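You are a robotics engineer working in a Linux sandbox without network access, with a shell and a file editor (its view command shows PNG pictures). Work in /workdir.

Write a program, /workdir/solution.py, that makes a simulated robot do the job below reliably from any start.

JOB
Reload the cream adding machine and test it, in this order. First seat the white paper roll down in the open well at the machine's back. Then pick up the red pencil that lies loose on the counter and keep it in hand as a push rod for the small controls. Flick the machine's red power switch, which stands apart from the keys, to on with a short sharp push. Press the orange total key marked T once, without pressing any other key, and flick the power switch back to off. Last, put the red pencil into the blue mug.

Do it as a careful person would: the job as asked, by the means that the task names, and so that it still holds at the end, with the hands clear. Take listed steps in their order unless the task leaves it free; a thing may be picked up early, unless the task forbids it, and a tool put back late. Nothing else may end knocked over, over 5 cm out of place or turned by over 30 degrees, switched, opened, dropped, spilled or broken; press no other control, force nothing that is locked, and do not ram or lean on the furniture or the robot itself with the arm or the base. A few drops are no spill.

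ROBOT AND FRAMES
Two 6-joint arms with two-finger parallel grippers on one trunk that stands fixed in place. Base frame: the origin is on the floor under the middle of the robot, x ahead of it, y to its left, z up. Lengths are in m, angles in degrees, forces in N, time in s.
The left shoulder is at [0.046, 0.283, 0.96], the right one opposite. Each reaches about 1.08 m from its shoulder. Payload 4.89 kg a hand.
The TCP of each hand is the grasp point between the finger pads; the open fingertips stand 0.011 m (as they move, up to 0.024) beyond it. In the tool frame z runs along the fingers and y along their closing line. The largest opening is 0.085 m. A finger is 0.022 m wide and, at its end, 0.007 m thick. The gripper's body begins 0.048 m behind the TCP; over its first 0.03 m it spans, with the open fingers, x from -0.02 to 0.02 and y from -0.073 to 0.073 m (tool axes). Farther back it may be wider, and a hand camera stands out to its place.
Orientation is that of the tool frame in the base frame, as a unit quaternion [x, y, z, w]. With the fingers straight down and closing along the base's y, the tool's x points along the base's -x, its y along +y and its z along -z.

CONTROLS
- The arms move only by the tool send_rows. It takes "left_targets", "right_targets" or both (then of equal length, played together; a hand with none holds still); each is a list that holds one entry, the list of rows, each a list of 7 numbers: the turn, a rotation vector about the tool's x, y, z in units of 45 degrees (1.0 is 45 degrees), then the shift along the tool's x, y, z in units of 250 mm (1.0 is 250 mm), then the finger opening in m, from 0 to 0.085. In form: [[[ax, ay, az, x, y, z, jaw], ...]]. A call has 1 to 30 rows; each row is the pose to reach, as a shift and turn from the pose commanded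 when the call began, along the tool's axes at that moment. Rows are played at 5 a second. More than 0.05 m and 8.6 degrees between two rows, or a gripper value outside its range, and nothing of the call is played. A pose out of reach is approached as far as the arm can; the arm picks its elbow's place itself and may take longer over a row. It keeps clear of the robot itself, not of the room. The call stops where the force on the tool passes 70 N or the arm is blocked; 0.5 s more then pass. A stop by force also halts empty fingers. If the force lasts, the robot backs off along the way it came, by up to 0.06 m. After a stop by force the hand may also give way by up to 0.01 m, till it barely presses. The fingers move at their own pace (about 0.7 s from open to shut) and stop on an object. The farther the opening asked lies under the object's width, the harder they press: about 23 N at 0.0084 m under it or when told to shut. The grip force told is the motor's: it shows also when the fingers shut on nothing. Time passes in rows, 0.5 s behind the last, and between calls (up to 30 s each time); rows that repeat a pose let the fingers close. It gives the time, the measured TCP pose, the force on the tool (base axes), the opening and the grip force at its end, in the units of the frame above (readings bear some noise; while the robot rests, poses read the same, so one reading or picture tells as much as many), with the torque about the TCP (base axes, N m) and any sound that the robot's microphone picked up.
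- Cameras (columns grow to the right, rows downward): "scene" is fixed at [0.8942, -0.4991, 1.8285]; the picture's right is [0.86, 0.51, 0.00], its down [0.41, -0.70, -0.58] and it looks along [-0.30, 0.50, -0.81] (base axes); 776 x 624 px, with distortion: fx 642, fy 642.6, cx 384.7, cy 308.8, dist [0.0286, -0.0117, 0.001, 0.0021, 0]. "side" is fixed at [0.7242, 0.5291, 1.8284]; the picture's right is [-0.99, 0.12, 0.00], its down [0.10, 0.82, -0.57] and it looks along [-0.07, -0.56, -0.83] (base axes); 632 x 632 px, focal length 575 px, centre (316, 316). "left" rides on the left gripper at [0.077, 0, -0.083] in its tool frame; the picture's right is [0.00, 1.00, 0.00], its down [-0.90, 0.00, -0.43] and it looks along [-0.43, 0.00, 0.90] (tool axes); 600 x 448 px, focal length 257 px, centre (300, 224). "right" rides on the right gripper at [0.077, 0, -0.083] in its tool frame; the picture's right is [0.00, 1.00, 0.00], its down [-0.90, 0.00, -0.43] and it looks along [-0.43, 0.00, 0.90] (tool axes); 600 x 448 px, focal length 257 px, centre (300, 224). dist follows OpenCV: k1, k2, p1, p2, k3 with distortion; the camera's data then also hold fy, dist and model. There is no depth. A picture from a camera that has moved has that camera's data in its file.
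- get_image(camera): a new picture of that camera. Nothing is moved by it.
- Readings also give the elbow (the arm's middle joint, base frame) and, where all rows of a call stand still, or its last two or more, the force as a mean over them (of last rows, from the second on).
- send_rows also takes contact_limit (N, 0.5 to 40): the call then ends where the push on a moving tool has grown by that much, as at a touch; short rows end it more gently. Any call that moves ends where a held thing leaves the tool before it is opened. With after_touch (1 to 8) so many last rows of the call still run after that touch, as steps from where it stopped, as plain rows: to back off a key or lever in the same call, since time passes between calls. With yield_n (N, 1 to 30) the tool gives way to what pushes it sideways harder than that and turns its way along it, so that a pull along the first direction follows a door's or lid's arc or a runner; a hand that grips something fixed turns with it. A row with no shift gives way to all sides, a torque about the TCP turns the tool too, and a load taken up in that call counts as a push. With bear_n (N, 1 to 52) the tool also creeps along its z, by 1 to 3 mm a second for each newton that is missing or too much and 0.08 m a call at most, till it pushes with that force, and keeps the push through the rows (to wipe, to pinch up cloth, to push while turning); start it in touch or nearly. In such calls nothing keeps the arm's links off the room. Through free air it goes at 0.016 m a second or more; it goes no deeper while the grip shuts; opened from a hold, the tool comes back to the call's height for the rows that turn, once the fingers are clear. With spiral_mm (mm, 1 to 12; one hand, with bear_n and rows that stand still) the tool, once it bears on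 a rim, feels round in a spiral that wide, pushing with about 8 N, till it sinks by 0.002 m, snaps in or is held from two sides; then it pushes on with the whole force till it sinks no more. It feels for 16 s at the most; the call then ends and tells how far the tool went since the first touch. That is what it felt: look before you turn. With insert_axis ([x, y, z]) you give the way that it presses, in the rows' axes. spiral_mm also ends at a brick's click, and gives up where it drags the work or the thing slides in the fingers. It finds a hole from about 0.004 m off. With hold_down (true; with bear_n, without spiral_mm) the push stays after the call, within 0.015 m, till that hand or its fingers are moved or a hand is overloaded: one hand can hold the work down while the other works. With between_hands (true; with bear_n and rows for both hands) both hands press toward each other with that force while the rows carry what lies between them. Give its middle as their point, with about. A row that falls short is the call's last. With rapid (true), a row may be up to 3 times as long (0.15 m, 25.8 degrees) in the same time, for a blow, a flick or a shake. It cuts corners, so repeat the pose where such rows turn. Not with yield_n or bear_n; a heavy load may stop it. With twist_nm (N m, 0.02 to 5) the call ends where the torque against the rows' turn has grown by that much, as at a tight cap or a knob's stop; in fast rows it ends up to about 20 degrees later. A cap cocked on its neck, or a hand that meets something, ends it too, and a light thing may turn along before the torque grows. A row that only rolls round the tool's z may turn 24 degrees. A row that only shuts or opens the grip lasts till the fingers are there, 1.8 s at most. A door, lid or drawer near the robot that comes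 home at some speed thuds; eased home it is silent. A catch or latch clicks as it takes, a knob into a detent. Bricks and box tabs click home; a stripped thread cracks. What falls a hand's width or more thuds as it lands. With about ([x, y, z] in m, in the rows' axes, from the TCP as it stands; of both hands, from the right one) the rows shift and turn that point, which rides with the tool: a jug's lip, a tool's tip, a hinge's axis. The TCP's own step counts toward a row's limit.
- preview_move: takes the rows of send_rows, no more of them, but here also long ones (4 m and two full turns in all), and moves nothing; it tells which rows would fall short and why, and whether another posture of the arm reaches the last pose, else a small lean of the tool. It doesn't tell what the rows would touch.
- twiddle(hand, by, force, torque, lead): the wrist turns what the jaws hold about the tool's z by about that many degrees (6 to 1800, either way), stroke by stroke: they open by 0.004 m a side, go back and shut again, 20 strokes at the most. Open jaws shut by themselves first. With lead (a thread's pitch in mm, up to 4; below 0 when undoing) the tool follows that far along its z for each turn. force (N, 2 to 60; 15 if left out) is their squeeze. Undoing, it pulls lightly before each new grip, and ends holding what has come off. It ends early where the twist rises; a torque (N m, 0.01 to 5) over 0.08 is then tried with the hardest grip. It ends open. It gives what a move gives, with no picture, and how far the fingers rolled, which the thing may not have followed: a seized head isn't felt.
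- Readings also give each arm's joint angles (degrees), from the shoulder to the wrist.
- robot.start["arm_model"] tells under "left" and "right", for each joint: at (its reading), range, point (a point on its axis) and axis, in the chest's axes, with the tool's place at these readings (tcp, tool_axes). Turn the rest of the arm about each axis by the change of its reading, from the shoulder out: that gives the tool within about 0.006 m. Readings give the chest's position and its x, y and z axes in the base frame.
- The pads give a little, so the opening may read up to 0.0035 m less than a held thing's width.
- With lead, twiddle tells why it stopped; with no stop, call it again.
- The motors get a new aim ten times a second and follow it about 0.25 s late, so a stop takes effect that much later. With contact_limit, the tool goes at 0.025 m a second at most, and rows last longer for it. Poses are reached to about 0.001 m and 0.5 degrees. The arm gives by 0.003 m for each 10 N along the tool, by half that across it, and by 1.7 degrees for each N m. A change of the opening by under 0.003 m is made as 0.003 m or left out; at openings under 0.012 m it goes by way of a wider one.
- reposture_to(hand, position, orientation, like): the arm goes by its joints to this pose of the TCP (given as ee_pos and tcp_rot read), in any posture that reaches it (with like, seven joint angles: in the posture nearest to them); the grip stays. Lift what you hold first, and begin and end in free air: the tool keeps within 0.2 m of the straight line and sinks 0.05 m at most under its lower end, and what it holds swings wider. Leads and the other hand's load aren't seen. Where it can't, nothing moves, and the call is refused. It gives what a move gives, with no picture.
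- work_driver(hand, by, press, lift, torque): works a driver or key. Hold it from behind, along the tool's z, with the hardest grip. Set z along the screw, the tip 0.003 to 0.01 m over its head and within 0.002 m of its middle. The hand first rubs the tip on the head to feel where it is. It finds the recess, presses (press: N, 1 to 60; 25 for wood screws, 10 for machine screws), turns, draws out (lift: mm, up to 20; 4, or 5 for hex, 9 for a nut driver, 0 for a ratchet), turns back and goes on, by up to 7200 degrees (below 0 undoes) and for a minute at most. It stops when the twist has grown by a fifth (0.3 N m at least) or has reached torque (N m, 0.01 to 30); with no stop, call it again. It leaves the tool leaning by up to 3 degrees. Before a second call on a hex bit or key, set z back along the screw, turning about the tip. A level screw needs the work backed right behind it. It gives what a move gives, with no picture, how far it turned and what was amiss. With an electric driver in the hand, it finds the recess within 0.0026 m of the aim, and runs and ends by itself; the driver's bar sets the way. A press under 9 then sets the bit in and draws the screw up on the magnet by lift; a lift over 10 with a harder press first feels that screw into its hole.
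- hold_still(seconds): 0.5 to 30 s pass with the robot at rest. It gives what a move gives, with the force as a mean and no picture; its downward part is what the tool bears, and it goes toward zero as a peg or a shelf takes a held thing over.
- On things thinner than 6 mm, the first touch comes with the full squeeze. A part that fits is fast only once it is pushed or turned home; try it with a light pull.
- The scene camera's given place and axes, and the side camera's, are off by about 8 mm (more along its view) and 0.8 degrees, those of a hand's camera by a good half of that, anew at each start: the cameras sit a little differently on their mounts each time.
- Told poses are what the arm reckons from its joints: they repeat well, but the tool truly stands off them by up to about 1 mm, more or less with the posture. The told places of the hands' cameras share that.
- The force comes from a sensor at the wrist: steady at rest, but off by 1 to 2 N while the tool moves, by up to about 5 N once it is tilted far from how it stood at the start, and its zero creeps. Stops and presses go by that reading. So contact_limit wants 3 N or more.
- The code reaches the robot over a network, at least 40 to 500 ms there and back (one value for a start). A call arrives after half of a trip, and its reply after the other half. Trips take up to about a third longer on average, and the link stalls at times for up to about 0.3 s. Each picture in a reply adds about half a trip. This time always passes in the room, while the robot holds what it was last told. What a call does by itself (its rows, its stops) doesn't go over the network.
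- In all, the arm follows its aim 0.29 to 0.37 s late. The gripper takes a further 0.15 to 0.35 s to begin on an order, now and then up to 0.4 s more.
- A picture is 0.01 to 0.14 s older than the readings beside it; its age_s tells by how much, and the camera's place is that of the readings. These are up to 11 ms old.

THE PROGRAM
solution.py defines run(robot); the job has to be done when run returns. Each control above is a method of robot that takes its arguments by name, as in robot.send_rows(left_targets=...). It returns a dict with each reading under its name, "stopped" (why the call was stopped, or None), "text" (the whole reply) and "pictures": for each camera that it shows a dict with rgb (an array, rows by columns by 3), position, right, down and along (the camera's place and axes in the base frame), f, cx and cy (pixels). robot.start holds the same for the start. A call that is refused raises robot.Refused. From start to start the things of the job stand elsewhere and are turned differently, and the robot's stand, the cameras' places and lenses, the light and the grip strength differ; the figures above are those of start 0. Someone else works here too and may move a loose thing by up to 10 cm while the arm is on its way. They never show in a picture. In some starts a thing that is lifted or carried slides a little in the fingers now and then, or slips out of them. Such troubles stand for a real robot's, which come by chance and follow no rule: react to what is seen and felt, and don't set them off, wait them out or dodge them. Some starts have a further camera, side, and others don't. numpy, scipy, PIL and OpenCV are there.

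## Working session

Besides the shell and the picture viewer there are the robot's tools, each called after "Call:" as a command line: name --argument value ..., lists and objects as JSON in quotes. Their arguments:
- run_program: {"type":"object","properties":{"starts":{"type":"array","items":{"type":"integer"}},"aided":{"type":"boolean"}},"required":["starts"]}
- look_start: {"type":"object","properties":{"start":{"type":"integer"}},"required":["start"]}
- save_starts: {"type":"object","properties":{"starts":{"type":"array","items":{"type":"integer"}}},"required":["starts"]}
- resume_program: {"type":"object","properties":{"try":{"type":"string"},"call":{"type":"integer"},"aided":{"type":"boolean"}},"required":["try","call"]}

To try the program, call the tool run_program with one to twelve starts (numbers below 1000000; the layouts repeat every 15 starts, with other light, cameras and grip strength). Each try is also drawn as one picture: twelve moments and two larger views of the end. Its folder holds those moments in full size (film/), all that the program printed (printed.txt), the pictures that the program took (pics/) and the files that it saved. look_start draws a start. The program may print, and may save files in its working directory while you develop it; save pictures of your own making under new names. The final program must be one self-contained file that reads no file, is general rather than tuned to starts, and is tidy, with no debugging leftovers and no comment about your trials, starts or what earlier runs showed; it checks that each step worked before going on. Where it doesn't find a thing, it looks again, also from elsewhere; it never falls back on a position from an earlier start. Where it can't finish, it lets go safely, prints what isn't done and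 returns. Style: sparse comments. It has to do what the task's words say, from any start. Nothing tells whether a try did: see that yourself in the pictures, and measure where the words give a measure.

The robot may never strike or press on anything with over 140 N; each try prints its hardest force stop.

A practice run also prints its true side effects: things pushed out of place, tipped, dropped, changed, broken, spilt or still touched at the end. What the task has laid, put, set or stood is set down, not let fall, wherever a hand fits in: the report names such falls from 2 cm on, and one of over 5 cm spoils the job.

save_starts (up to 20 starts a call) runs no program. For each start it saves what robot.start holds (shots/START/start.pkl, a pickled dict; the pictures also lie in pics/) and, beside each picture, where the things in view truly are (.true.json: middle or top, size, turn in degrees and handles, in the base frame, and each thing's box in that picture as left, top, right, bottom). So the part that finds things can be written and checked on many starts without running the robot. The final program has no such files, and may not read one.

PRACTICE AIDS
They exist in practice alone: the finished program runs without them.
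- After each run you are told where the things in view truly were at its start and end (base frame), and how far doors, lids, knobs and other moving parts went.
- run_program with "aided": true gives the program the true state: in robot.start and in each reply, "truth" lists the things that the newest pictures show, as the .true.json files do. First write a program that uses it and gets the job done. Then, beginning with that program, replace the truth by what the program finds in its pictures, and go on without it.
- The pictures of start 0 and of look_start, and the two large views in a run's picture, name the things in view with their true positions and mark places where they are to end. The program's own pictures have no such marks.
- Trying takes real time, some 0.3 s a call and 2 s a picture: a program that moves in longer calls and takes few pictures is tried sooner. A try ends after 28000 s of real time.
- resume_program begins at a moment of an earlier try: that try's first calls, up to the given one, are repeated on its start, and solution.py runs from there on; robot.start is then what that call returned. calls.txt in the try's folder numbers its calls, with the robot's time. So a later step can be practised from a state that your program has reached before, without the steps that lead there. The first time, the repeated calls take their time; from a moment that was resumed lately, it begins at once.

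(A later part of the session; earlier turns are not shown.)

```bash
cd /workdir && cat src/e_job.py
```

```text
# ---------------------------------------------------------------- the job

class Job:
    def __init__(self, robot):
        self.robot = robot
        self.left, self.right = Arm(robot, "left"), Arm(robot, "right")
        self.fixed = {c: np.zeros(6) for c in ("scene", "side") if c in robot.start["pictures"]}
        self.machine = self.mug = None
        self.clear = 1.15
        self.core_r = CORE_R
        self.taken_at = {}
        self.tip = self.way = self.overhang = None
        self.pressed = False

    # ---- looking about

    def look_at(self, arm, target, yaw, slant, distance, roll=0):
        arm.travel(*arm.viewpoint(target, yaw, slant, distance, roll), self.clear)
        return arm.look()

    def park(self, arm):
        if np.linalg.norm(arm.p - arm.rest) > 0.01:
            arm.travel(arm.rest, tool(), self.clear)

    def fixed_views(self):
        return [View(self.robot.get_image(camera=c)["pictures"][c], mount) for c, mount in self.fixed.items()]

    def surveys(self, arm):
        """Ever new views of the counter: the fixed cameras first, then the hand's from several places."""
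        yield self.fixed_views()
        sign = 1 if arm is self.left else -1
        for y, yaw in ((0.2, -10), (0.0, -30), (0.3, 30), (-0.15, -60), (0.1, -90)):
            try:
                yield [self.look_at(arm, self.machine.at((0.03, sign * y, COUNTER_Z)), sign * yaw, 40, 0.4)]
            except Blocked:
                continue
        self.park(arm)
        yield self.fixed_views()

    def area(self, height):
        """Middle and half size of the part of the counter that is searched, at a height over it."""
        return self.machine.at((0.08, 0, COUNTER_Z + height)), (0.30, 0.62)

    # ---- the machine

    def spot_machine(self):
        pictures = list(self.robot.start["pictures"].values())
        for arm, y in ((None, 0), (self.left, 0.3), (self.left, 0.0), (self.right, -0.3)):
            if arm:
                pictures = [self.look_at(arm, np.array([0.8, y, 0.9]), 0, 35, 0.45).pic] + [
                    v.pic for v in self.fixed_views()]
            views = [View(pic) for pic in pictures]
            for z, yaws in ((0.92, range(-20, 21, 5)), (0.92, range(-180, 180, 6)), (0.8, range(-40, 41, 5)),
                            (1.04, range(-40, 41, 5))):
                found = [find_pad(v, np.array([0.8, 0, z]), (0.4, 0.7), yaws, 0.002) for v in views]
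                best = max(found, key=lambda f: f[0])
                if best[0] > 0.52:
                    good = [(v, m.at(PAD_MIDDLE)) for v, (score, m) in zip(views, found) if score > 0.52]
                    middle, miss = triangulate(*zip(*good)) if len(good) > 1 else (None, 1.0)
                    machine = best[1]
                    return Machine([*(middle - machine.A @ PAD_MIDDLE), machine.pose[3]]) if miss < 0.03 else machine
        raise Unfinished("the adding machine wasn't found")

    def survey_machine(self):
        """Finds the machine, and by its keypad corrects the places of all cameras."""
        machine, sights = self.spot_machine(), []
        self.clear = machine.o[2] + 0.14
        plans = {self.left: [(0, 20, 0.25, 0), (-80, 30, 0.2, 0), (-25, 42, 0.2, 0), (5, 15, 0.21, 180)],
                 self.right: [(45, 15, 0.21, 180), (10, 35, 0.2, 0), (45, 40, 0.2, 0), (85, 35, 0.2, 0)]}

        def enough(arm):
            return sum(sight[0] == arm.name for sight in sights) >= 3

        for turn in (0, 12, 24):
            for arm, poses in plans.items():
                for yaw, slant, distance, roll in () if enough(arm) else poses:
                    view = self.look_at(arm, machine.at(PAD_MIDDLE), yaw + turn, slant, distance + turn / 600, roll)
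                    seen = read_pad(view, machine, 0.05, 6) or read_pad(view, machine, 0.12, 30)
                    dbg("pad", arm.name, seen and len(seen[0]))  #D
                    if seen and len(seen[0]) > 10:
                        sights.append((arm.name, view.pic, *seen[:2]))
                        machine = seen[2]
                self.park(arm)
            while len(sights) > 3:
                fitted, mounts, misfits = calibrate(sights, machine)
                dbg("cal", fitted.pose, mounts["left"] * 1e3, mounts["right"] * 1e3, np.round(misfits, 1))  #D
                if max(misfits) < 2.0:
                    break
                del sights[np.argmax(misfits)]
            if enough(self.left) and enough(self.right):
                break
        else:
            raise Unfinished("the views of the keypad don't agree")
        self.machine = fitted
        self.left.mount, self.right.mount = mounts["left"], mounts["right"]
        self.clear = self.machine.o[2] + 0.14
        middle = self.machine.at(PAD_MIDDLE)
        for camera in self.fixed:
            view = View(self.robot.start["pictures"][camera])
            score, seen = find_pad(view, middle, (0.12, 0.12), [self.machine.yaw], 0.0015)
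            if score > 0.5:
                self.fixed[camera] = np.r_[view.R.T @ (middle - seen.at(PAD_MIDDLE)), 0, 0, 0]

    def follow_machine(self, view):
        """Takes up a shift of the machine; tells whether the view shows the keypad."""
        seen = track_machine(view, self.machine) or track_machine(view, self.machine, 0.12, 30)
        dbg("follow", seen and (seen.pose - self.machine.pose) * 1e3)  #D
        if seen and (np.linalg.norm(seen.at(PAD_MIDDLE) - self.machine.at(PAD_MIDDLE)) > 0.002
                     or abs(seen.yaw - self.machine.yaw) > 1.0):
            self.machine = seen
        return seen is not None

    def check_machine(self, arm):
        sign = 1 if arm is self.left else -1
        for yaw, slant in ((-85, 40), (-60, 35), (-90, 50)):
            if self.follow_machine(self.look_at(arm, self.machine.at(PAD_MIDDLE), sign * yaw, slant, 0.28)):
                return
        raise Unfinished("the keypad isn't in sight any more")

    def bumps(self, p, R, opening, margin):
        """How many points of a hand's outline come within margin of the machine or the mug."""
        P = p + hull(opening) @ R.T
        hit = self.machine.hits(P, margin)
        if self.mug is not None:
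            hit |= (np.linalg.norm((P - self.mug)[:, :2], axis=1) < MUG_R + margin) & (P[:, 2] < self.mug[2] + margin)
        return hit.sum()

    def wrist_clear(self, arm, p, R):
        """Whether the arm reaches a pose with its wrist clear of the counter and the mug."""
        q = arm.chain.solve(p, R)
        if q is None:
            return False
        P = arm.chain.wrist(q)
        gap = P[:, 2] - self.machine.counter - MUG_H
        if self.mug is not None:
            beside = np.linalg.norm((P - self.mug)[:, :2], axis=1) - MUG_R - 0.02
            gap = np.hypot(np.maximum(gap, 0), np.maximum(beside, 0))
        return gap.min() > WRIST_R + 0.02 and P[:, 2].min() > self.machine.counter + WRIST_R + 0.02

    # ---- the roll

    def inspect_upright(self, guess):
        """The middle and axis of a standing roll, from two close views of its top; or None."""
        for _ in range(3):
            views, points = [], []
            for yaw, slant, roll in ((-25, 28, 0), (20, 0, 180)):
                view = self.look_at(self.left, guess, yaw, slant, 0.2, roll)
                score, top = find_core(view, guess, (0.14, 0.14))
                seen = measure_core(view, top) if score > 0.45 else None
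                dbg("core", round(score, 2), seen)  #D
                if not seen:
                    return None
                guess = seen[0]
                views.append(view)
                points.append(guess)
            top, miss = triangulate(views, points)
            radius = seen[1] * np.linalg.norm(top - view.c) / np.linalg.norm(guess - view.c)
            dbg("roll top", top, miss, radius)  #D
            if miss < 0.002 and abs(radius / CORE_R - 1) < 0.07 and top[2] > self.machine.counter + 0.8 * ROLL_H:
                self.core_r = radius
                return top - ROLL_H / 2 * UP, UP
        return None

    def inspect_lying(self, guess):
        """The middle and axis of a roll on its side, from a close view of one end; or None."""
        guess = level(guess, self.machine.counter + ROLL_R)
        for yaw in (-80, -35, 10, 50, -120):
            try:
                view = self.look_at(self.left, guess, yaw, 48, 0.25)
            except Blocked:
                continue
            score, end = find_core(view, guess, (0.16, 0.16))
            ways = [heading(bearing(view.c - end) + turn) for turn in range(-60, 61, 3)] if score > 0.35 else []
            fits = [(measure_core(view, end, np.c_[np.cross(UP, out), UP, out]), out) for out in ways]
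            fits = [(seen, out) for seen, out in fits if seen and seen[2] < 0.0004]
            dbg("lying", round(score, 2), end, len(fits))  #D
            if fits:
                (end, radius, _), out = min(fits, key=lambda f: f[0][2])
                end = view.c + (end - view.c) * self.core_r / radius
                rest = (self.machine.at(WELL)[2] if self.machine.covers(end) else self.machine.counter) + ROLL_R
                dbg("lying end", end, bearing(out), rest)  #D
                if end[2] < rest + 0.012:
                    return view.onto(end, rest) - ROLL_H / 2 * out, out
                if self.machine.covers(end):
                    return end - ROLL_H / 2 * out, out
        return None

    def inspect_roll(self, guess):
        try:
            return self.inspect_upright(guess) or self.inspect_lying(guess)
        except Blocked:
            return None

    def find_roll(self):
        for views in self.surveys(self.left):
            for score, guess in sorted((find_core(v, *self.area(ROLL_H), 0.0015) for v in views), key=lambda f: -f[0]):
                roll = self.inspect_roll(guess) if score > 0.4 else None
                if roll:
                    return roll
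        raise Unfinished("the paper roll wasn't found")

    def seated(self, middle):
        off = self.machine.local(middle) - WELL - ROLL_R * UP
        return abs(off[0]) < 0.012 and abs(off[1]) < 0.05 and abs(off[2]) < 0.006

    def roll_grasp(self, middle, axis, skip):
        """A pose that grips a standing roll round its top, or a lying one by its ends."""
        arm, found = self.left, []
        if axis is UP:
            turns = [tool(yaw, 38, 180) for yaw in (20, 35, 10, 50, 65, 80, 0, -10)]
        else:
            turns = [tool(bearing(axis) + side, tilt, roll)
                     for tilt in (0, 15, 30, 42) for side in (-90, 90) for roll in (180, 0)]
        for R in turns:
            p = middle + (0.0105 * UP - 0.008 * R[:, 2] if axis is UP else -0.016 * R[:, 2])
            joints = [arm.chain.solve(x, R) for x in (p, p - 0.07 * R[:, 2], p + 0.06 * UP)]
            if (all(q is not None and (axis is not UP or q[-1] < 0) for q in joints)
                    and not self.bumps(p, R, 0.08, 0.003)):
                found.append((p, R))
        if not found:
            raise Unfinished("there is no room to grip the roll")
        return found[skip % len(found)]

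    def take_roll(self, middle, axis, skip):
        """Grips the roll; returns its middle in tool axes, or None where it has to be looked for anew."""
        arm = self.left
        p, R = self.roll_grasp(middle, axis, skip)
        arm.jaw = 0.08
        arm.travel(p - 0.07 * R[:, 2], R, self.clear)
        for back in (0.035, 0.0):
            if axis is UP:
                seen = measure_core(arm.look(), middle + ROLL_H / 2 * UP)
                shift = seen[0] - ROLL_H / 2 * UP - middle if seen else UP
                dbg("approach", shift * 1e3)  #D
                if np.linalg.norm(shift) > 0.004:
                    return None
                middle, p = middle + shift, p + shift
            if arm.move(p - back * R[:, 2], R, 0.005, guard=4):
                return None
        arm.grip(ROLL_H - 0.007)
        arm.holding = abs(arm.width - ROLL_H) < 0.006
        self.taken_at[arm] = arm.p, R
        return arm.R.T @ (middle - arm.p) * (1, 0, 1) if arm.holding else None

    def roll_in_hand(self, held):
        """Where the standing roll's middle is in tool axes, after any slide."""
        arm = self.left
        view, guess = arm.look(), arm.p + arm.R @ held + ROLL_H / 2 * UP
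        seen = measure_core(view, guess) or measure_core(view, find_core(view, guess, (0.05, 0.05))[1])
        if not seen:
            return held
        top = view.c + (seen[0] - view.c) * self.core_r / seen[1]
        dbg("in hand", (top - guess) * 1e3, seen[2] * 1e3)  #D
        return arm.R.T @ (top - ROLL_H / 2 * UP - arm.p)

    def lower_roll(self, held, upright):
        """Carries the held roll to the machine's side, over the rim and down to the well's floor."""
        arm = self.left

        def bottom():
            return self.machine.local(arm.p + arm.R @ held - ROLL_R * UP)

        def pose(local, yaw):
            R = tool(self.machine.yaw + yaw, 38, 180)
            return self.machine.at(local) + ROLL_R * UP - R @ held, R

        def yaw_for(points, yaws):
            for yaw in yaws:
                if all(arm.reaches(*pose(x, yaw)) for x in points):
                    return yaw
            raise Unfinished("the well is out of reach")

        start, beside = bottom(), np.array([WELL[0] + 0.004, BODY[3] + ROLL_R + 0.03, COUNTER_Z + 0.02])
        if not upright or self.machine.covers(self.machine.at(np.linspace(start, beside, 20)), ROLL_R + 0.012).any():
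            beside[2] = HUMP_Z + 0.02
        outer = yaw_for([beside, level(beside, 0.05)], (12, 18, 24, 30))
        inner = yaw_for([WELL - 0.01 * UP, level(WELL, 0.05)], (12, 18, 24) if upright else (0, 2, 4, 6, 8))
        arm.move(arm.p + max(beside[2] - start[2], 0.015) * UP, step=0.01)
        arm.move(*pose(beside, outer), 0.025)
        self.follow_machine(self.right.look())
        self.park(self.right)
        held = self.roll_in_hand(held) if upright else held
        height = max(beside[2], WELL_RIM + 0.012)
        arm.move(*pose(level(beside, height), outer), 0.015)
        if arm.move(*pose((beside[0], WELL[1], height), inner), 0.008, guard=6):
            arm.move(arm.p + 0.03 * UP, step=0.01)
            arm.move(*pose((beside[0], WELL[1], height + 0.03), inner), 0.01)
        held = self.roll_in_hand(held) if upright else held
        above = min(bottom()[2], HUMP_Z)
        for shift in (0, 0.004, -0.004, 0.008, -0.008, 0.013, -0.013):
            target = WELL + (shift, 0, 0)
            arm.move(*pose(level(target, above), inner), 0.005)
            if not arm.move(*pose(target - 0.006 * UP, inner), 0.002, guard=5):
                arm.move(arm.p - 0.012 * UP, step=0.002, guard=5)
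            dbg("down", shift, bottom() * 1e3, arm.force)  #D
            if bottom()[2] < WELL[2] + 0.012:
                return
            above = max(bottom()[2], WELL_RIM) + 0.005
            arm.nudge([0.004 * UP])
        raise Unfinished("the roll doesn't go down into the well")
< truncated lines 303-417 >
...< 40 or rows[0] > 2:
            return None
        last = rows[np.flatnonzero(np.diff(np.r_[rows, 999]) > 2)[0]]
        sideways = (P[:last + 1][paint[:last + 1]].mean(0) - end) @ side
        return sideways * side if abs((P[last, 0] - end) @ way) < 0.008 and abs(sideways) < 0.005 else None

    def grip_pencil(self, ends, p, R, overhang, end):
        """One attempt at the planned grip; tells whether the pencil is in hand."""
        arm = self.right
        arm.jaw = 0.02
        at, seen = p + 0.0205 * R[:, 2], ends[end]
        arm.travel(arm.above(p + 0.05 * UP, R, p[2] + 0.08), R, self.clear)
        for height in (0.028, 0.008):
            offset = self.pencil_offset(at, seen)
            dbg("offset", offset is not None and offset * 1e3)  #D
            if offset is None:
                return False
            p, at, seen = p + offset, at + offset, seen + offset
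            if arm.move(p + height * UP, R, 0.005, guard=4):
                return False
        on_counter = at[2] < self.machine.counter + 2 * PENCIL_R
        touched = arm.move(p - (0.005 if on_counter else 0.0005) * UP, R, 0.001, guard=3)
        dbg("touch", touched, (arm.p - p) * 1e3)  #D
        if arm.p[2] > p[2] + 0.005:
            return False
        arm.jaw = 0.0
        arm.nudge([0.0003 * UP * touched] * 6)
        arm.holding = 0.003 < arm.width < 0.012
        if on_counter or arm not in self.taken_at:
            self.taken_at[arm] = arm.p, R
        self.tip, self.way, self.overhang = R.T @ (seen - p), R.T @ unit(seen - at), overhang
        self.tip += overhang * self.way
        return arm.holding

    def take_pencil(self):
        arm, refused, seen = self.right, [], None
        self.park(self.left)
        self.park(arm)
        self.mug = self.spot_mug(self.fixed_views())
        if self.mug is None:
            self.mug = self.find_mug()
            self.park(self.left)
        for _ in range(8):
            arm.jaw = 0.085
            ends, views = seen or self.find_pencil()
            end, p, R, overhang = self.pencil_grasp(ends, views, refused)
            if self.grip_pencil(ends, p, R, overhang, end):
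                arm.move(arm.above(arm.p, R, arm.p[2] + 0.045), step=0.012)
                return
            self.withdraw(arm, 0.02)
            arm.move(arm.above(arm.p, arm.R, self.clear))
            arm.jaw = 0.085
            seen = self.inspect_pencil(ends.mean(0))
            if seen and np.abs(seen[0] - ends).max() < 0.004:
                refused.append(end)
        raise Unfinished("the pencil can't be picked up")

    def lay_down(self, arm):
        """Sets what the hand holds back where it was taken."""
        p, R = self.taken_at[arm]
        arm.travel(p + 0.04 * UP, R, self.clear + 0.06, 0.025)
        arm.move(p - 0.003 * UP, R, 0.002, guard=4)
        self.withdraw(arm, min(0.085, arm.width + 0.02))

    # ---- working the controls

    def watch_controls(self):
        self.left.travel(*self.left.viewpoint(self.machine.at((0.04, 0, 0.03)), self.machine.yaw - 78, 58, 0.28),
                         self.clear)

    def gauge_pencil(self, view):
        """Measures how the pencil sits in the fingers; tells whether the view shows it."""
        arm = self.right
        seen = find_held_pencil(view, arm.look(), arm.p, arm.R)
        dbg("held", seen and (seen[0] + self.overhang * seen[1]) * 1e3, seen and np.degrees(np.arcsin(seen[1][2])), arm.width)  #D
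        if seen:
            self.tip, self.way = seen[0] + self.overhang * seen[1], seen[1]
        return seen is not None

    def skew(self):
        return np.degrees(np.arctan2(self.way[2], self.way[0]))

    def rod_pose(self, points, slopes):
        """The hand's turn that holds the pencil at the first of the slopes that is clear at all points of its tip."""
        for slope in slopes:
            for yaw in (0, -12, 12):
                R = tool(self.machine.yaw + yaw, slope - self.skew())
                places = [self.machine.at(x) - R @ self.tip for x in points]
                if all(self.wrist_clear(self.right, p, R) and not self.bumps(p, R, 0.008, 0.004)
                       and (p + hull(0.008) @ R.T)[:, 2].min() > self.machine.counter + 0.01 for p in places):
                    return R
        return None

    def hover(self, point, R):
        """Brings the pencil's tip over a point (machine axes), with the wrist kept high on the way."""
        arm = self.right
        target = self.machine.at(point)
        if np.linalg.norm(arm.p + arm.R @ self.tip - target) > 0.15 or angle_between(arm.R, R) > 35:
            arm.travel(target - R @ self.tip, R, self.clear - 0.04, 0.025)
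            return
        tip = arm.p + arm.R @ self.tip
        tip[2] = max(tip[2], target[2])
        if R[2, 2] < arm.R[2, 2] - 0.03:
            arm.move(tip - R @ self.tip, R, 0.02)
        elif R[2, 2] > arm.R[2, 2] + 0.03:
            arm.move(target - arm.R @ self.tip, step=0.02)
        arm.move(target - R @ self.tip, R, 0.02)

    def poise(self, start, end, slopes):
        """Brings the pencil's tip to start (machine axes), turned so that it can go on to end."""
        arm, height = self.right, 0.04
        if not arm.holding:
            self.take_pencil()
            self.hover(level(start, 0.05), tool(self.machine.yaw, 42))
        self.watch_controls()
        for _ in range(8):
            view = self.left.look()
            self.follow_machine(view)
            if not self.gauge_pencil(view):
                height += 0.012
                self.hover(level(start, height), tool(self.machine.yaw, 42))
                continue
            R = self.rod_pose([start, end], slopes)
            if R is None or not 0.028 < np.linalg.norm(self.tip - (0, 0, 0.02)) < 0.08:
                self.lay_down(arm)
                raise Lost()
            off = self.machine.local(arm.p + arm.R @ self.tip) - start
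            if np.linalg.norm(off) < 0.0016 and angle_between(arm.R, R) < 3:
                return
            if np.linalg.norm(off[:2]) > 0.01 or angle_between(arm.R, R) > 6:
                self.hover(level(start, 0.035), R)
            arm.move(self.machine.at(start) - R @ self.tip, R, 0.01)
        raise Unfinished("the pencil's tip can't be made out")

    def switch_is(self, on):
        self.watch_controls()
        travel = switch_travel(self.left.look(), self.machine)
        for yaw, slant in ((-95, 45), (-65, 35)):
            if travel is None:
                view = self.look_at(self.left, self.machine.at(SWITCH), self.machine.yaw + yaw, slant, 0.32)
                travel = switch_travel(view, self.machine)
        dbg("switch", travel)  #D
        if travel is None:
            raise Unfinished("the switch isn't in sight")
        return abs(travel - on) < 0.25

    def flick(self, on):
        arm, sign = self.right, -1 if on else 1
        if self.switch_is(on):
            return
        for attempt in range(4):
            stop = SWITCH[1] - SWITCH_THROW * on - sign * (SWITCH_HALF + PENCIL_R)
            end = np.array([SWITCH[0] - 0.004, stop + sign * 0.0012 * attempt, -0.0018])
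            stroke = np.array([0, sign * 0.045, -0.015])
            self.poise(end - stroke, end, (48, 44, 52, 40, 56))
            back = stroke + (0, -sign * 0.007, 0.002)
            arm.nudge([self.machine.A @ s for s in (stroke, stroke, back, back + 0.035 * UP)], rapid=True)
            if self.switch_is(on):
                return
        raise Unfinished("the switch doesn't move")

    def press_total(self):
        """Presses in short steps, only ever downward, till the key has clicked and is down."""
        if self.pressed:
            return
        arm, key = self.right, np.array([-0.002, 0, 0])
        self.poise(key + 0.008 * UP, key - 0.004 * UP, (62, 57, 52, 47, 42))
        clicks, beyond = arm.clicks, 0
        try:
            arm.nudge([-0.004 * UP] * 3)
            rest = arm.force[2]
            for _ in range(14):
                beyond += arm.clicks > clicks
                arm.nudge([-0.001 * UP] * 2)
                dbg("key", arm.clicks - clicks, round(arm.force[2] - rest, 1), round(self.machine.local(arm.p + arm.R @ self.tip)[2] * 1e3, 1))  #D
                if beyond > 1 or arm.force[2] - rest > (5 if arm.clicks > clicks else 10):
                    break
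            arm.nudge([0.015 * UP, 0.035 * UP])
        finally:
            self.pressed = arm.clicks > clicks
        if not self.pressed:
            raise Unfinished("the total key didn't click")

    # ---- the mug

    def spot_mug(self, views):
        found = [find_mug(view, *self.area(MUG_H), 0.006) for view in views]
        score, rim = max(found, key=lambda f: f[0], default=(0, None))
        dbg("spot mug", round(score, 2), rim)  #D
        return rim if score > 0.25 else None

    def watch_mug(self, guess):
        """The middle of the mug's rim as the left hand sees it from beside, or None."""
        for yaw, slant in ((-75, 50), (-55, 45), (-90, 58)):
            view = self.look_at(self.left, guess - 0.01 * UP, yaw, slant, 0.37)
            score, rim = find_mug(view, guess, (0.15, 0.15), 0.003)
            dbg("mug", round(score, 2), rim)  #D
            if score > 0.25:
                return rim
        return None

    def find_mug(self):
        for views in self.surveys(self.left):
            guess = self.spot_mug(views)
            rim = None if guess is None else self.watch_mug(guess)
            if rim is not None:
                return rim
        raise Unfinished("the mug wasn't found")

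    def in_mug(self, view):
        """Whether a red rod leans out of the mug."""
        out = ring(1.0, 120)
        low, high = self.mug - 0.025 * out - (MUG_H - 0.008) * UP, self.mug + (MUG_R - 0.008) * out
        P = high[:, None] + np.linspace(0.0, 0.5, 30)[None, :, None] * (high - low)[:, None]
        side = np.cross(P - view.c, (high - low)[:, None])
        side /= np.linalg.norm(side, axis=-1, keepdims=True)
        red = np.array([redness(view.sample(P + d * side)) for d in np.arange(-0.016, 0.0161, 0.002)])
        ridge = red[4:-4] - np.maximum(red[:-8], red[8:])
        dbg("in mug", np.median(ridge, -1).max())  #D
        return np.median(ridge, -1).max() > 0.18

    def mug_poses(self):
        """The hand's turn and its places with the pencil's long end over the mug and on its floor."""
        arm, low = self.right, self.tip - (PAINT_L + ERASER_L + POINT_L) * self.way
        for yaw in (35, 20, 50, 5, 65, -15, -35):
            R = tool(yaw, 66 + self.skew(), 180)
            over = self.mug + 0.025 * UP - R @ low
            inside = self.mug - 0.017 * heading(yaw) - (MUG_H - 0.009) * UP - R @ low
            if all(arm.reaches(p, R) for p in (over, over + 0.03 * UP, inside - 0.015 * UP, inside - 0.07 * R[:, 2])):
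                return R, over, inside
        raise Unfinished("the mug is out of reach")

    def stow_pencil(self):
        """Turns the pencil's long end down, stands it on the mug's floor and lets go."""
        arm = self.right
        if not arm.holding:
            self.take_pencil()
        if arm.R[2, 0] < 0.5:
            turning = self.machine.at((-0.01, -0.14, 0.13))
            arm.travel(turning, tool(20, 10), turning[2], 0.025)
            arm.move(turning, tool(bearing(self.mug_poses()[0][:, 2]), 10, 180))
        for attempt in range(7):
            R, over, inside = self.mug_poses()
            if attempt and np.linalg.norm(arm.p - over) < 0.004 and angle_between(arm.R, R) < 4:
                break
            if attempt and self.mug[1] > arm.p[1] + 0.04:
                self.watch_mug(self.mug)
            arm.travel(over, R, over[2] + (0.03 if np.linalg.norm(arm.p - over) > 0.03 else 0), 0.025)
            rim = self.watch_mug(self.mug)
            self.gauge_pencil(self.left.look())
            self.mug = self.find_mug() if rim is None else rim
        else:
            raise Unfinished("the pencil can't be brought over the mug")
        touched = arm.move(inside + 0.012 * UP, R, 0.005, guard=3) or arm.move(inside - 0.015 * UP, R, 0.0015, guard=3)
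        dbg("stow", touched, (arm.p - inside) * 1e3)  #D
        if arm.p[2] > inside[2] + 0.02:
            arm.move(over, R, 0.01)
            raise Unfinished("the pencil doesn't go down into the mug")
        arm.grip(0.03)
        arm.move(arm.p - 0.07 * R[:, 2], step=0.02)

    def pencil_in_mug(self):
        self.park(self.right)
        rim = self.watch_mug(self.mug)
        self.mug = self.mug if rim is None else rim
        return self.in_mug(self.left.look()) or self.in_mug(self.look_at(self.left, self.mug, -45, 40, 0.3))

    def put_pencil_away(self):
        if self.right.holding or not self.pencil_in_mug():
            self.stow_pencil()
            if not self.pencil_in_mug():
                raise Unfinished("the pencil isn't in the mug")

    # ---- the whole

    def recover(self):
        """Back to a state from which any step can begin anew."""
        if self.left.holding:
            self.lay_down(self.left)
        self.right.move(self.right.above(self.right.p, self.right.R, max(self.clear, self.right.p[2])), step=0.02)
        self.park(self.left)
        if not self.right.holding:
            self.right.jaw = 0.085
            self.park(self.right)

    def attempt(self, step):
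        troubles = 0
        for _ in range(6):
            try:
                return step()
            except Lost:
                print("The pencil is out of the hand; looking for it again.")
            except Unfinished as trouble:
                troubles += 1
                if troubles > 2:
                    raise
                print(f"Trying again: {trouble}.")
            try:
                self.recover()
            except Lost:
                self.recover()
        raise Unfinished("the pencil doesn't stay in the fingers")

    def let_go(self):
        for arm in (self.left, self.right):
            for action in (self.lay_down, self.park) if arm.holding else (self.park,):
                try:
                    action(arm)
                except (Unfinished, Lost, self.robot.Refused) as trouble:
                    print(f"The {arm.name} hand isn't put away: {trouble}")


def run(robot):
    job = Job(robot)
    steps = [("find the adding machine", job.survey_machine),
             ("seat the roll", job.seat_roll),
             ("switch on", lambda: job.flick(True)),
             ("press the total key", job.press_total),
             ("switch off", lambda: job.flick(False)),
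             ("put the pencil into the mug", job.put_pencil_away)]
    for k, (_, step) in enumerate(steps):
        try:
            dbg("==", steps[k][0])  #D
            job.attempt(step)
        except (Unfinished, robot.Refused) as trouble:
            print(f"Stopped: {trouble}. Not done: {', '.join(name for name, _ in steps[k:])}.")
            break
    else:
        print("The job is done.")
    job.let_go()
```

```bash
cd /workdir && ls src dev && cat src/build.sh; wc -l src/* solution.py && cat src/a_head.py src/d_arm.py src/z_debug.py
```

```text
dev:
base0.py
cal0.pkl
cam.py
e1.py
e2.py
e3.py
e4.py
keys0.py
kin.py
mont.py
show.py
t1.py
t2.py
t3.py
t4.py
t5.py
tk.py
tv1.py
tv2.py
tv3.py
tv4.py
tw.py

src:
a_head.py
b_view.py
build.sh
c_view2.py
d_arm.py
e_job.py
z_debug.py
#!/bin/bash
cd /workdir/src
if [ "$1" = final ]; then cat a_head.py b_view.py c_view2.py d_arm.py e_job.py | grep -v '#D$' > ../solution.py
else cat a_head.py b_view.py c_view2.py d_arm.py e_job.py z_debug.py > ../solution.py; fi
python3 -m py_compile ../solution.py && wc -l ../solution.py
    67 src/a_head.py
   266 src/b_view.py
     5 src/build.sh
    77 src/c_view2.py
   193 src/d_arm.py
   746 src/e_job.py
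    31 src/z_debug.py
  1380 solution.py
  2765 total
"""Reload the adding machine, test it with the pencil as a push rod, and put the pencil in the mug."""
from itertools import product

import cv2
import numpy as np
from scipy.optimize import least_squares
from scipy.spatial.transform import Rotation as Rot

UP = np.array([0.0, 0.0, 1.0])
EYE = np.eye(3)

# The machine's frame: origin on the top of the T key, x toward the well, z up.
KEYS = [("T", 0, 0), ("+", .026, 0), ("-", .052, 0), ("C", .078, 0), ("0", 0, .058)] + [
    (str(1 + 3 * i + j), .026 * (i + 1), .084 - .026 * j) for i in range(3) for j in range(3)]
KEY_XY = np.array([k[1:] for k in KEYS])
PRINT_XY = KEY_XY + 1e-4 * np.array([[19, 10, 39, 3, 3, -3, 1, 2, 2, 2, 0, 16, 4, 7],
                                     [-3, -4, -4, 3, -1, -4, -3, -8, -9, -2, 1, -4, -1, -5]]).T
PAINT = {"T": (205, 105, 45), "+": (60, 85, 130), "-": (60, 85, 130), "C": (165, 42, 42)}
PAD_MIDDLE = np.array([0.039, 0.034, 0.0])
COUNTER_Z = -0.040
BODY = (-0.022, 0.258, -0.061, 0.109)
HUMP, HUMP_Z = (0.120, 0.178), 0.026
WELL, WELL_RIM = np.array([0.216, 0.024, -0.024]), 0.006
SWITCH, SWITCH_HALF, SWITCH_THROW = np.array([0.078, -0.032, 0.008]), 0.006, 0.012

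ROLL_R, ROLL_H, CORE_R = 0.0295, 0.057, 0.0139
PENCIL_R, PAINT_L, ERASER_L, POINT_L = 0.0037, 0.146, 0.017, 0.012
MUG_R, MUG_H = 0.039, 0.095


def unit(v):
    v = np.asarray(v, float)
    return v / np.linalg.norm(v)


def rot(axis, angle):
    x, y, z = axis
    k = np.array([[0, -z, y], [z, 0, -x], [-y, x, 0]])
    return EYE + np.sin(angle) * k + (1 - np.cos(angle)) * (k @ k)


def tool(yaw=0.0, tilt=0.0, roll=0.0):
    """Fingers down, leaned by tilt toward the heading yaw, then rolled about the fingers (degrees)."""
    y, t, r = np.radians([yaw, tilt, roll])
    return rot(UP, y) @ rot((0, 1, 0), np.pi - t) @ rot(UP, r)


def heading(yaw):
    return rot(UP, np.radians(yaw))[:, 0]


def bearing(v):
    return np.degrees(np.arctan2(v[1], v[0]))


def angle_between(A, B):
    return np.degrees(Rot.from_matrix(A.T @ B).magnitude())


def level(p, z):
    return np.array([p[0], p[1], z])


def ring(radius, n):
    a = np.arange(n) * 2 * np.pi / n
    return radius * np.c_[np.cos(a), np.sin(a), np.zeros(n)]



# ---------------------------------------------------------------- moving

class Unfinished(Exception):
    """A step can't be completed."""


class Blocked(Unfinished):
    """A move is out of reach or was stopped."""


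class Lost(Exception):
    """The held thing has left the fingers."""


WRIST_R = 0.058


class Chain:
    """An arm's kinematics."""

    def __init__(self, model, chest, axes):
        A = np.array(axes, float).T
        self.used = [i for i, (low, high) in enumerate(model["range"]) if high > low]
        self.q0 = np.radians(model["at"])[self.used]
        margin = np.array([3, 3, 10, 3, 3, 3])
        self.low, self.high = np.radians(np.array(model["range"])[self.used].T + [margin, -margin])
        self.points = np.array(model["point"])[self.used] @ A.T + chest
        self.axes = [unit(A @ model["axis"][i]) for i in self.used]
        self.p0 = A @ model["tcp"] + chest
        self.R0 = Rot.from_matrix(A @ np.array(model["tool_axes"]).T).as_matrix()

    def forward(self, q):
        R, t, points, axes = EYE, np.zeros(3), [], []
        for c, a, turn in zip(self.points, self.axes, q - self.q0):
            points.append(R @ c + t)
            axes.append(R @ a)
            Q = rot(a, turn)
            R, t = R @ Q, t + R @ (c - Q @ c)
        return R @ self.p0 + t, R @ self.R0, np.array(points), np.array(axes)

    def wrist(self, q):
        """Centres of balls of WRIST_R that enclose the end of the forearm and the wrist's housings."""
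        _, _, points, axes = self.forward(q)
        return np.array([points[3] + t * axes[3] for t in (-0.09, -0.045, 0, 0.045)]
                        + [points[4] + t * axes[4] for t in (-0.03, 0.03)]
                        + [points[3] + t * (points[2] - points[3]) for t in (0.15, 0.3)])

    def solve(self, p, R, q=None):
        """Joint angles within range for a pose, continuing from q or else in the first posture; or None."""
        free = q is None
        q = np.array(self.q0 if free else q)
        if free:
            q[-1] += (self.R0.T @ R)[2, 2] * np.arctan2(*(self.R0.T @ R)[1::-1, 0])
        for _ in range(60):
            p1, R1, points, axes = self.forward(q)
            error = np.r_[p - p1, 0.3 * Rot.from_matrix(R @ R1.T).as_rotvec()]
            if np.linalg.norm(error) < 2e-4:
                if free:
                    q[-1] = (q[-1] + np.pi) % (2 * np.pi) - np.pi
                return q if np.all((q > self.low) & (q < self.high)) else None
            J = np.vstack([np.cross(axes, p1 - points).T, 0.3 * axes.T])
            dq = np.linalg.solve(J.T @ J + 1e-4 * np.eye(6), J.T @ error)
            q += dq * min(1.0, 0.4 / np.abs(dq).max())
            q[2] = max(q[2], self.low[2] - 0.05)
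        return None


def hull(opening):
    """Points on the outline of a gripper and its camera, in tool axes."""
    h = opening / 2
    slices = [(0.012, 0.011, h + 0.010), (0.0, 0.011, h + 0.016), (-0.02, 0.018, h + 0.031),
              (-0.04, 0.02, 0.05 + 0.4 * h), (-0.062, 0.02, 0.062 + 0.3 * h), (-0.1, 0.036, 0.045), (-0.16, 0.036, 0.036)]
    body = [(i * x, j * y, z) for z, x, y in slices for i in (-1, 0, 1) for j in (-1, 0, 1) if i or j]
    return np.array(body + [(x, y, z) for x, z in ((0.068, -0.095), (0.092, -0.083), (0.102, -0.104))
                            for y in (-0.015, 0.015)])


class Arm:
    def __init__(self, robot, name):
        start = robot.start
        self.robot, self.name = robot, name
        self.chain = Chain(start["arm_model"][name], np.array(start["chest position"]), start["chest axes"])
        self.jaw, self.holding, self.clicks = 0.085, False, 0
        self.read(start)
        self.mount = np.zeros(6)
        self.eye = self.R.T @ (np.array(start["pictures"][name]["position"]) - self.p)
        self.rest = np.array([0.48, 0.42 if name == "left" else -0.42, self.p[2]])

    def read(self, reply):
        n = self.name
        self.p, self.R = np.array(reply[n + "_ee_pos"]), Rot.from_quat(reply[n + "_tcp_rot"]).as_matrix()
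        self.q = np.radians(reply[n + "_joint angles"])[self.chain.used]
        self.force, self.width = np.array(reply[n + "_contact_force"]), reply[n + "_gripper_width"]
        self.clicks += sum(line.count("click") for line in reply["text"].splitlines() if line.startswith("heard"))
        if self.holding and self.width < self.jaw + 0.002:
            self.holding = False
            raise Lost()
        return reply

    def look(self):
        return View(self.robot.get_image(camera=self.name)["pictures"][self.name], self.mount)

    def send(self, steps, **options):
        """Plays (shift in base axes, turn in tool axes) steps, all from the present pose."""
        rows = [[*map(float, np.r_[np.divide(turn, np.pi / 4), self.R.T @ shift / 0.25]), self.jaw]
                for shift, turn in steps]
        return self.read(self.robot.send_rows(**{self.name + "_targets": [rows]}, **options))

    def nudge(self, shifts, **options):
        return self.send([(np.array(s, float), np.zeros(3)) for s in shifts], **options)

    def grip(self, jaw):
        self.jaw, self.holding = jaw, False
        self.nudge([(0, 0, 0)] * 5)

    def reaches(self, p, R):
        return self.chain.solve(p, R) is not None

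    def route(self, p, R, step):
        """Poses that lead to (p, R) within the joints' ranges, in a straight line where that works; or None."""
        goal = self.chain.solve(p, R)
        if goal is None:
            return None
        turn = Rot.from_matrix(self.R.T @ R).as_rotvec()

        def straight(s):
            return self.p + s * (p - self.p), self.R @ Rot.from_rotvec(s * turn).as_matrix()

        def by_joints(s):
            return self.chain.forward(self.q + s * (goal - self.q))[:2]

        def mixed(s):
            return straight(s)[0], by_joints(s)[1]

        for way in (straight, mixed, by_joints):
            fine = [way(s) for s in np.linspace(0, 1, 21)]
            pace = max(max(np.linalg.norm(b[0] - a[0]) / step, angle_between(a[1], b[1]) / 7.0)
                       for a, b in zip(fine, fine[1:]))
            n = max(1, int(np.ceil(20 * pace)))
            path, q = [way(i / n) for i in range(1, n)] + [(p, R)], self.q
            for pose in path:
                q = self.chain.solve(*pose, q) if q is not None else None
            sag = min(p[2], self.p[2]) - min(pose[0][2] for pose in path)
            if q is not None and np.abs(q - goal).max() < 0.1 and sag < 0.02:
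                return path
        return None

    def move(self, p, R=None, step=0.04, guard=None):
        """Goes to a pose. With guard (N) it may end at a touch, and tells whether it did."""
        p, R = np.array(p, float), self.R if R is None else R
        path = self.route(p, R, step)
        if path is None:
            raise Blocked(f"the {self.name} hand can't reach {p.round(2)}")
        options = {"contact_limit": guard} if guard else {}
        path += path[-1:] * (len(path) > 1 and step > 0.015)
        for i in range(0, len(path), 22):
            steps = [(x - self.p, Rot.from_matrix(self.R.T @ X).as_rotvec()) for x, X in path[i:i + 22]]
            stopped = self.send(steps, **options)["stopped"]
            if stopped and guard:
                return True
            if stopped:
                raise Blocked(f"the {self.name} hand was stopped: {stopped}")
        if np.linalg.norm(self.p - p) > 0.0025 or angle_between(self.R, R) > 1:
            dbg("settle", (self.p - p) * 1e3, angle_between(self.R, R))  #D
            self.nudge([(0, 0, 0)] * 2)
        if np.linalg.norm(self.p - p) > 0.007 or angle_between(self.R, R) > 3:
            raise Blocked(f"the {self.name} hand fell short of {p.round(2)}")
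        return False

    def above(self, p, R, height):
        """The highest point over p, up to height, that the hand reaches."""
        return next((level(p, z) for z in np.arange(height, p[2] + 0.01, -0.02) if self.reaches(level(p, z), R)), p)

    def travel(self, p, R, height, step=0.04):
        """Goes to a pose by way of a clear height."""
        up, over = self.above(self.p, self.R, height), self.above(p, R, height)
        if up[2] > self.p[2]:
            self.move(up, step=step)
        if over[2] > p[2]:
            self.move(over, R, step)
        self.move(p, R, step)

    def viewpoint(self, target, yaw, slant, distance, roll=0):
        """A reachable pose that shows target clear of the fingers, looking toward yaw at about that slant."""
        for more in (0, 8, 16, 24, 32):
            for turn in (0, 15, -15, 30, -30):
                R = tool(yaw + turn, slant + more + (17 if roll else -17), roll)
                p = target - distance * tool(yaw + turn, slant + more)[:, 2] - R @ self.eye
                if self.reaches(p, R):
                    return p, R
        raise Blocked(f"the {self.name} hand can't look at {target.round(2)}")


import pickle, traceback, time
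np.set_printoptions(precision=4, suppress=True, linewidth=220)
_LOG, _TXT, _T = [], [], {}
def dbg(*a):
    s = ' '.join(str(np.round(x, 4) if isinstance(x, (float, np.ndarray)) else x) for x in a)
    _TXT.append(s)
class _Spy:
    def __init__(self, robot):
        self._r = robot; self.start = robot.start; self.Refused = robot.Refused; self.n = 0; self.s = {k: v for k, v in robot.start.items() if k not in ('pictures', 'arm_model')}
    def __getattr__(self, name):
        f = getattr(self._r, name)
        def g(**kw):
            t0 = time.time(); r = f(**kw); _T[name] = _T.get(name, 0) + time.time() - t0; self.n += 1; self.s.update({k: v for k, v in r.items() if k not in ('pictures', 'arm_model')})
            extra = [l[:160] for l in r.get('text','').split('\n') if l.startswith(('heard', 'left hand', 'right hand'))]
            if r.get('stopped') or extra: _TXT.append(f"  [{self.n} t={r.get('t')}] {str(r.get('stopped'))[:110]} {extra}")
            if name == 'get_image':
                _TXT.append(f"  [{self.n}] pic {len(_LOG)} {kw['camera']}")
                _LOG.append(dict(cam=kw['camera'], pic=r['pictures'][kw['camera']], s=dict(self.s)))
            return r
        return g
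_run = run
def run(robot):
    try:
        _run(_Spy(robot))
    except Exception:
        print(traceback.format_exc()[-900:])
    finally:
        dbg('time', {k: round(v) for k, v in _T.items()}, 'cpu', round(time.process_time()))
        pickle.dump(_LOG, open('log.pkl', 'wb')); open('dbg.txt', 'w').write('\n'.join(_TXT) + '\n')
```

```bash
cd /workdir && sed -n 296,425p src/e_job.py; cat dbg.sh
```

```text
                arm.move(arm.p - 0.012 * UP, step=0.002, guard=5)
            dbg("down", shift, bottom() * 1e3, arm.force)  #D
            if bottom()[2] < WELL[2] + 0.012:
                return
            above = max(bottom()[2], WELL_RIM) + 0.005
            arm.nudge([0.004 * UP])
        raise Unfinished("the roll doesn't go down into the well")

    def withdraw(self, arm, opening):
        arm.grip(opening)
        back = arm.p - 0.05 * arm.R[:, 2]
        arm.move(arm.above(back, arm.R, back[2] + 0.02), step=0.02)

    def seat_roll(self):
        roll, misses = None, 0
        for _ in range(8):
            middle, axis = roll or self.find_roll()
            if self.seated(middle):
                self.park(self.left)
                return
            if self.machine.local(middle)[1] > BODY[3] + 0.06:
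                self.check_machine(self.right)
            guess, held = middle + ROLL_H / 2 * UP, None
            try:
                held = self.take_roll(middle, axis, misses)
                if held is not None:
                    self.lower_roll(held, axis is UP)
                    guess = self.machine.at(WELL + ROLL_H * UP)
            except Lost:
                print("The roll slipped out of the fingers; looking for it again.")
                guess = level(self.left.p, guess[2])
            self.withdraw(self.left, 0.085)
            self.park(self.right)
            if self.machine.covers(guess, 0.08):
                self.check_machine(self.left)
            roll = self.inspect_roll(guess)
            misses += held is None and roll is not None and np.linalg.norm(roll[0] - middle) < 0.005
        raise Unfinished("the roll isn't seated")

    # ---- taking the pencil

    def inspect_pencil(self, guess):
        """The ends of the pencil's red part, the eraser's first, and two close views that agree on them; or None."""
        lying, sights, blind = self.machine.counter + PENCIL_R, [], 0
        for yaw, slant in ((75, 30), (10, 20), (45, 42), (100, 20), (-25, 35), (60, 12)):
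            try:
                view = self.look_at(self.right, guess, yaw, slant, 0.27)
            except Blocked:
                continue
            rods = find_rods(view, guess, (0.2, 0.2), 0.0008)[:2]
            blind += not rods
            if blind > 1 and not sights:
                return None
            for rod, (other, before) in product(rods, sights[::-1]):
                before = before if (before[0] - before[1]) @ (rod[0] - rod[1]) > 0 else before[::-1]
                ends, misses = zip(*(triangulate((other, view), (before[k], rod[k])) for k in (0, 1)))
                ends = np.array(ends)
                dbg("pencil", ends.ravel(), np.array(misses) * 1e3, np.linalg.norm(ends[0] - ends[1]))  #D
                if (max(misses) < 0.003 and abs(np.linalg.norm(ends[0] - ends[1]) - PAINT_L) < 0.008
                        and ends[:, 2].min() > lying - 0.008 and abs(ends[0, 2] - ends[1, 2]) < 0.08):
                    if np.abs(ends[:, 2] - lying).max() < 0.006:
                        ends = view.onto(rod, lying)
                    return eraser_first(view, ends), [other, view]
            sights += [(view, rod) for rod in rods]
            guess = rods[0].mean(0) if rods else guess
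        return None

    def find_pencil(self):
        middle, span = self.area(PENCIL_R)
        for views in self.surveys(self.right):
            spots = [(i, k, rod.mean(0)) for i, v in enumerate(views)
                     for k, rod in enumerate(find_rods(v, middle, span, 0.0015)[:4])]
            spots.sort(key=lambda s: (-sum(np.linalg.norm(s[2] - t[2]) < 0.04 for t in spots if t[0] != s[0]),
                                      s[1] + 5 * np.linalg.norm(s[2] - self.machine.o)))
            for _, _, guess in spots[:3]:
                seen = self.inspect_pencil(guess)
                if seen:
                    return seen[0], seen[1] + views
        raise Unfinished("the pencil wasn't found")

    def unproven(self, P, views, near):
        """Which points no view shows to be in free air, by bare counter or the known machine behind them."""
        free = P[:, 2] > self.machine.counter + 0.11
        round_it = np.array([level(near, self.machine.counter) + ring(r, 24) for r in (0.015, 0.03, 0.05)])
        for view in views:
            wood = np.median(tones(view.sample(round_it))[..., 1:], (0, 1))
            colour = view.sample(P[None])[0]
            bare = (tones(colour)[:, 1:] > wood - (0.1, 0.15)).all(1) & (colour.max(1) > 40)
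            free |= bare | self.machine.covers(view.onto(P, self.machine.o[2]))
        return ~free

    def pencil_grasp(self, ends, views, refused):
        """The best of the grips near either end that the hand reaches: (which, p, R, overhang)."""
        options, outline = [], hull(0.02)
        corners = np.array([(x, y, 0.024) for x in (-0.01, 0.01) for y in (-0.015, 0.015)])
        for end, overhang in ((0, ERASER_L), (1, POINT_L)):
            way = unit(ends[end] - ends[1 - end])
            flat = tool(bearing(-way))
            for lever in (0.047, 0.04, 0.058, 0.07):
                at = ends[end] + (overhang - lever) * way
                for pitch, lean in product((0, 6, -6, 12, -12, 20, -20), (0, 5, -5, 10, -10)):
                    R = flat @ rot((0, 1, 0), np.radians(pitch)) @ rot((1, 0, 0), np.radians(lean))
                    p = at - 0.0205 * R[:, 2]
                    p[2] = max(p[2], self.machine.counter - (corners @ R.T)[:, 2].min())
                    cost = (0.8 * end + 60 * abs(lever - 0.047) + 0.2 * abs(pitch) + 0.5 * abs(lean)
                            + 5 * self.bumps(p + 0.002 * UP, R, 0.02, 0.004) + 3 * refused.count(end)
                            + 0.4 * self.unproven(p + outline[16:] * (1.15, 1.15, 1) @ R.T, views, at).sum())
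                    options.append((cost, end, p, R, overhang))
        for cost, end, p, R, overhang in sorted(options, key=lambda o: o[0]):
            if self.right.reaches(p - 0.004 * UP, R) and self.right.reaches(p + 0.05 * UP, R):
                dbg("grasp", round(cost, 1), end, p, R[:, 2], [round(min(o[0] for o in options if o[1] == e), 1) for e in (0, 1)])  #D
                return end, p, R, overhang
        raise Unfinished("the pencil is out of reach")

    def pencil_offset(self, at, end):
        """How far sideways the pencil's near end lies from where it was seen, or None where it is gone."""
        way, side = unit(end - at), unit(np.cross(UP, end - at))
        im, P = self.right.look().patch(end, (-0.03, 0.012), (-0.012, 0.012), 0.0004, np.c_[way, side, UP])
        red = cv2.GaussianBlur(redness(im), (0, 0), 1.0)
        paint = red > (np.percentile(red, 90) + np.percentile(red, 30)) / 2
        rows = np.flatnonzero(paint.sum(1) > 10)
        if np.percentile(red, 90) < 0.45 or len(rows) < 40 or rows[0] > 2:
            return None
        last = rows[np.flatnonzero(np.diff(np.r_[rows, 999]) > 2)[0]]
        sideways = (P[:last + 1][paint[:last + 1]].mean(0) - end) @ side
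        return sideways * side if abs((P[last, 0] - end) @ way) < 0.008 and abs(sideways) < 0.005 else None

    def grip_pencil(self, ends, p, R, overhang, end):
        """One attempt at the planned grip; tells whether the pencil is in hand."""
        arm = self.right
#!/bin/bash
# usage: dbg.sh run [from-pattern]
f=$(ls -d /workdir/runs/$1* | head -1)/dbg.txt
sed -n "/${2:-^cal}/,\$p" $f | awk '/^  \[[0-9]+\] pic/{p=p" p"$3; next} {print (p?p" ":"") $0; p=""}' | sed 's/the force on the tool changed by as much as was asked.*/touch/; s/array//g; s/np.float64//g; s/  */ /g' | cut -c1-${3:-170}
```

```bash
cd /workdir && src/build.sh
```

```text
1380 ../solution.py
```

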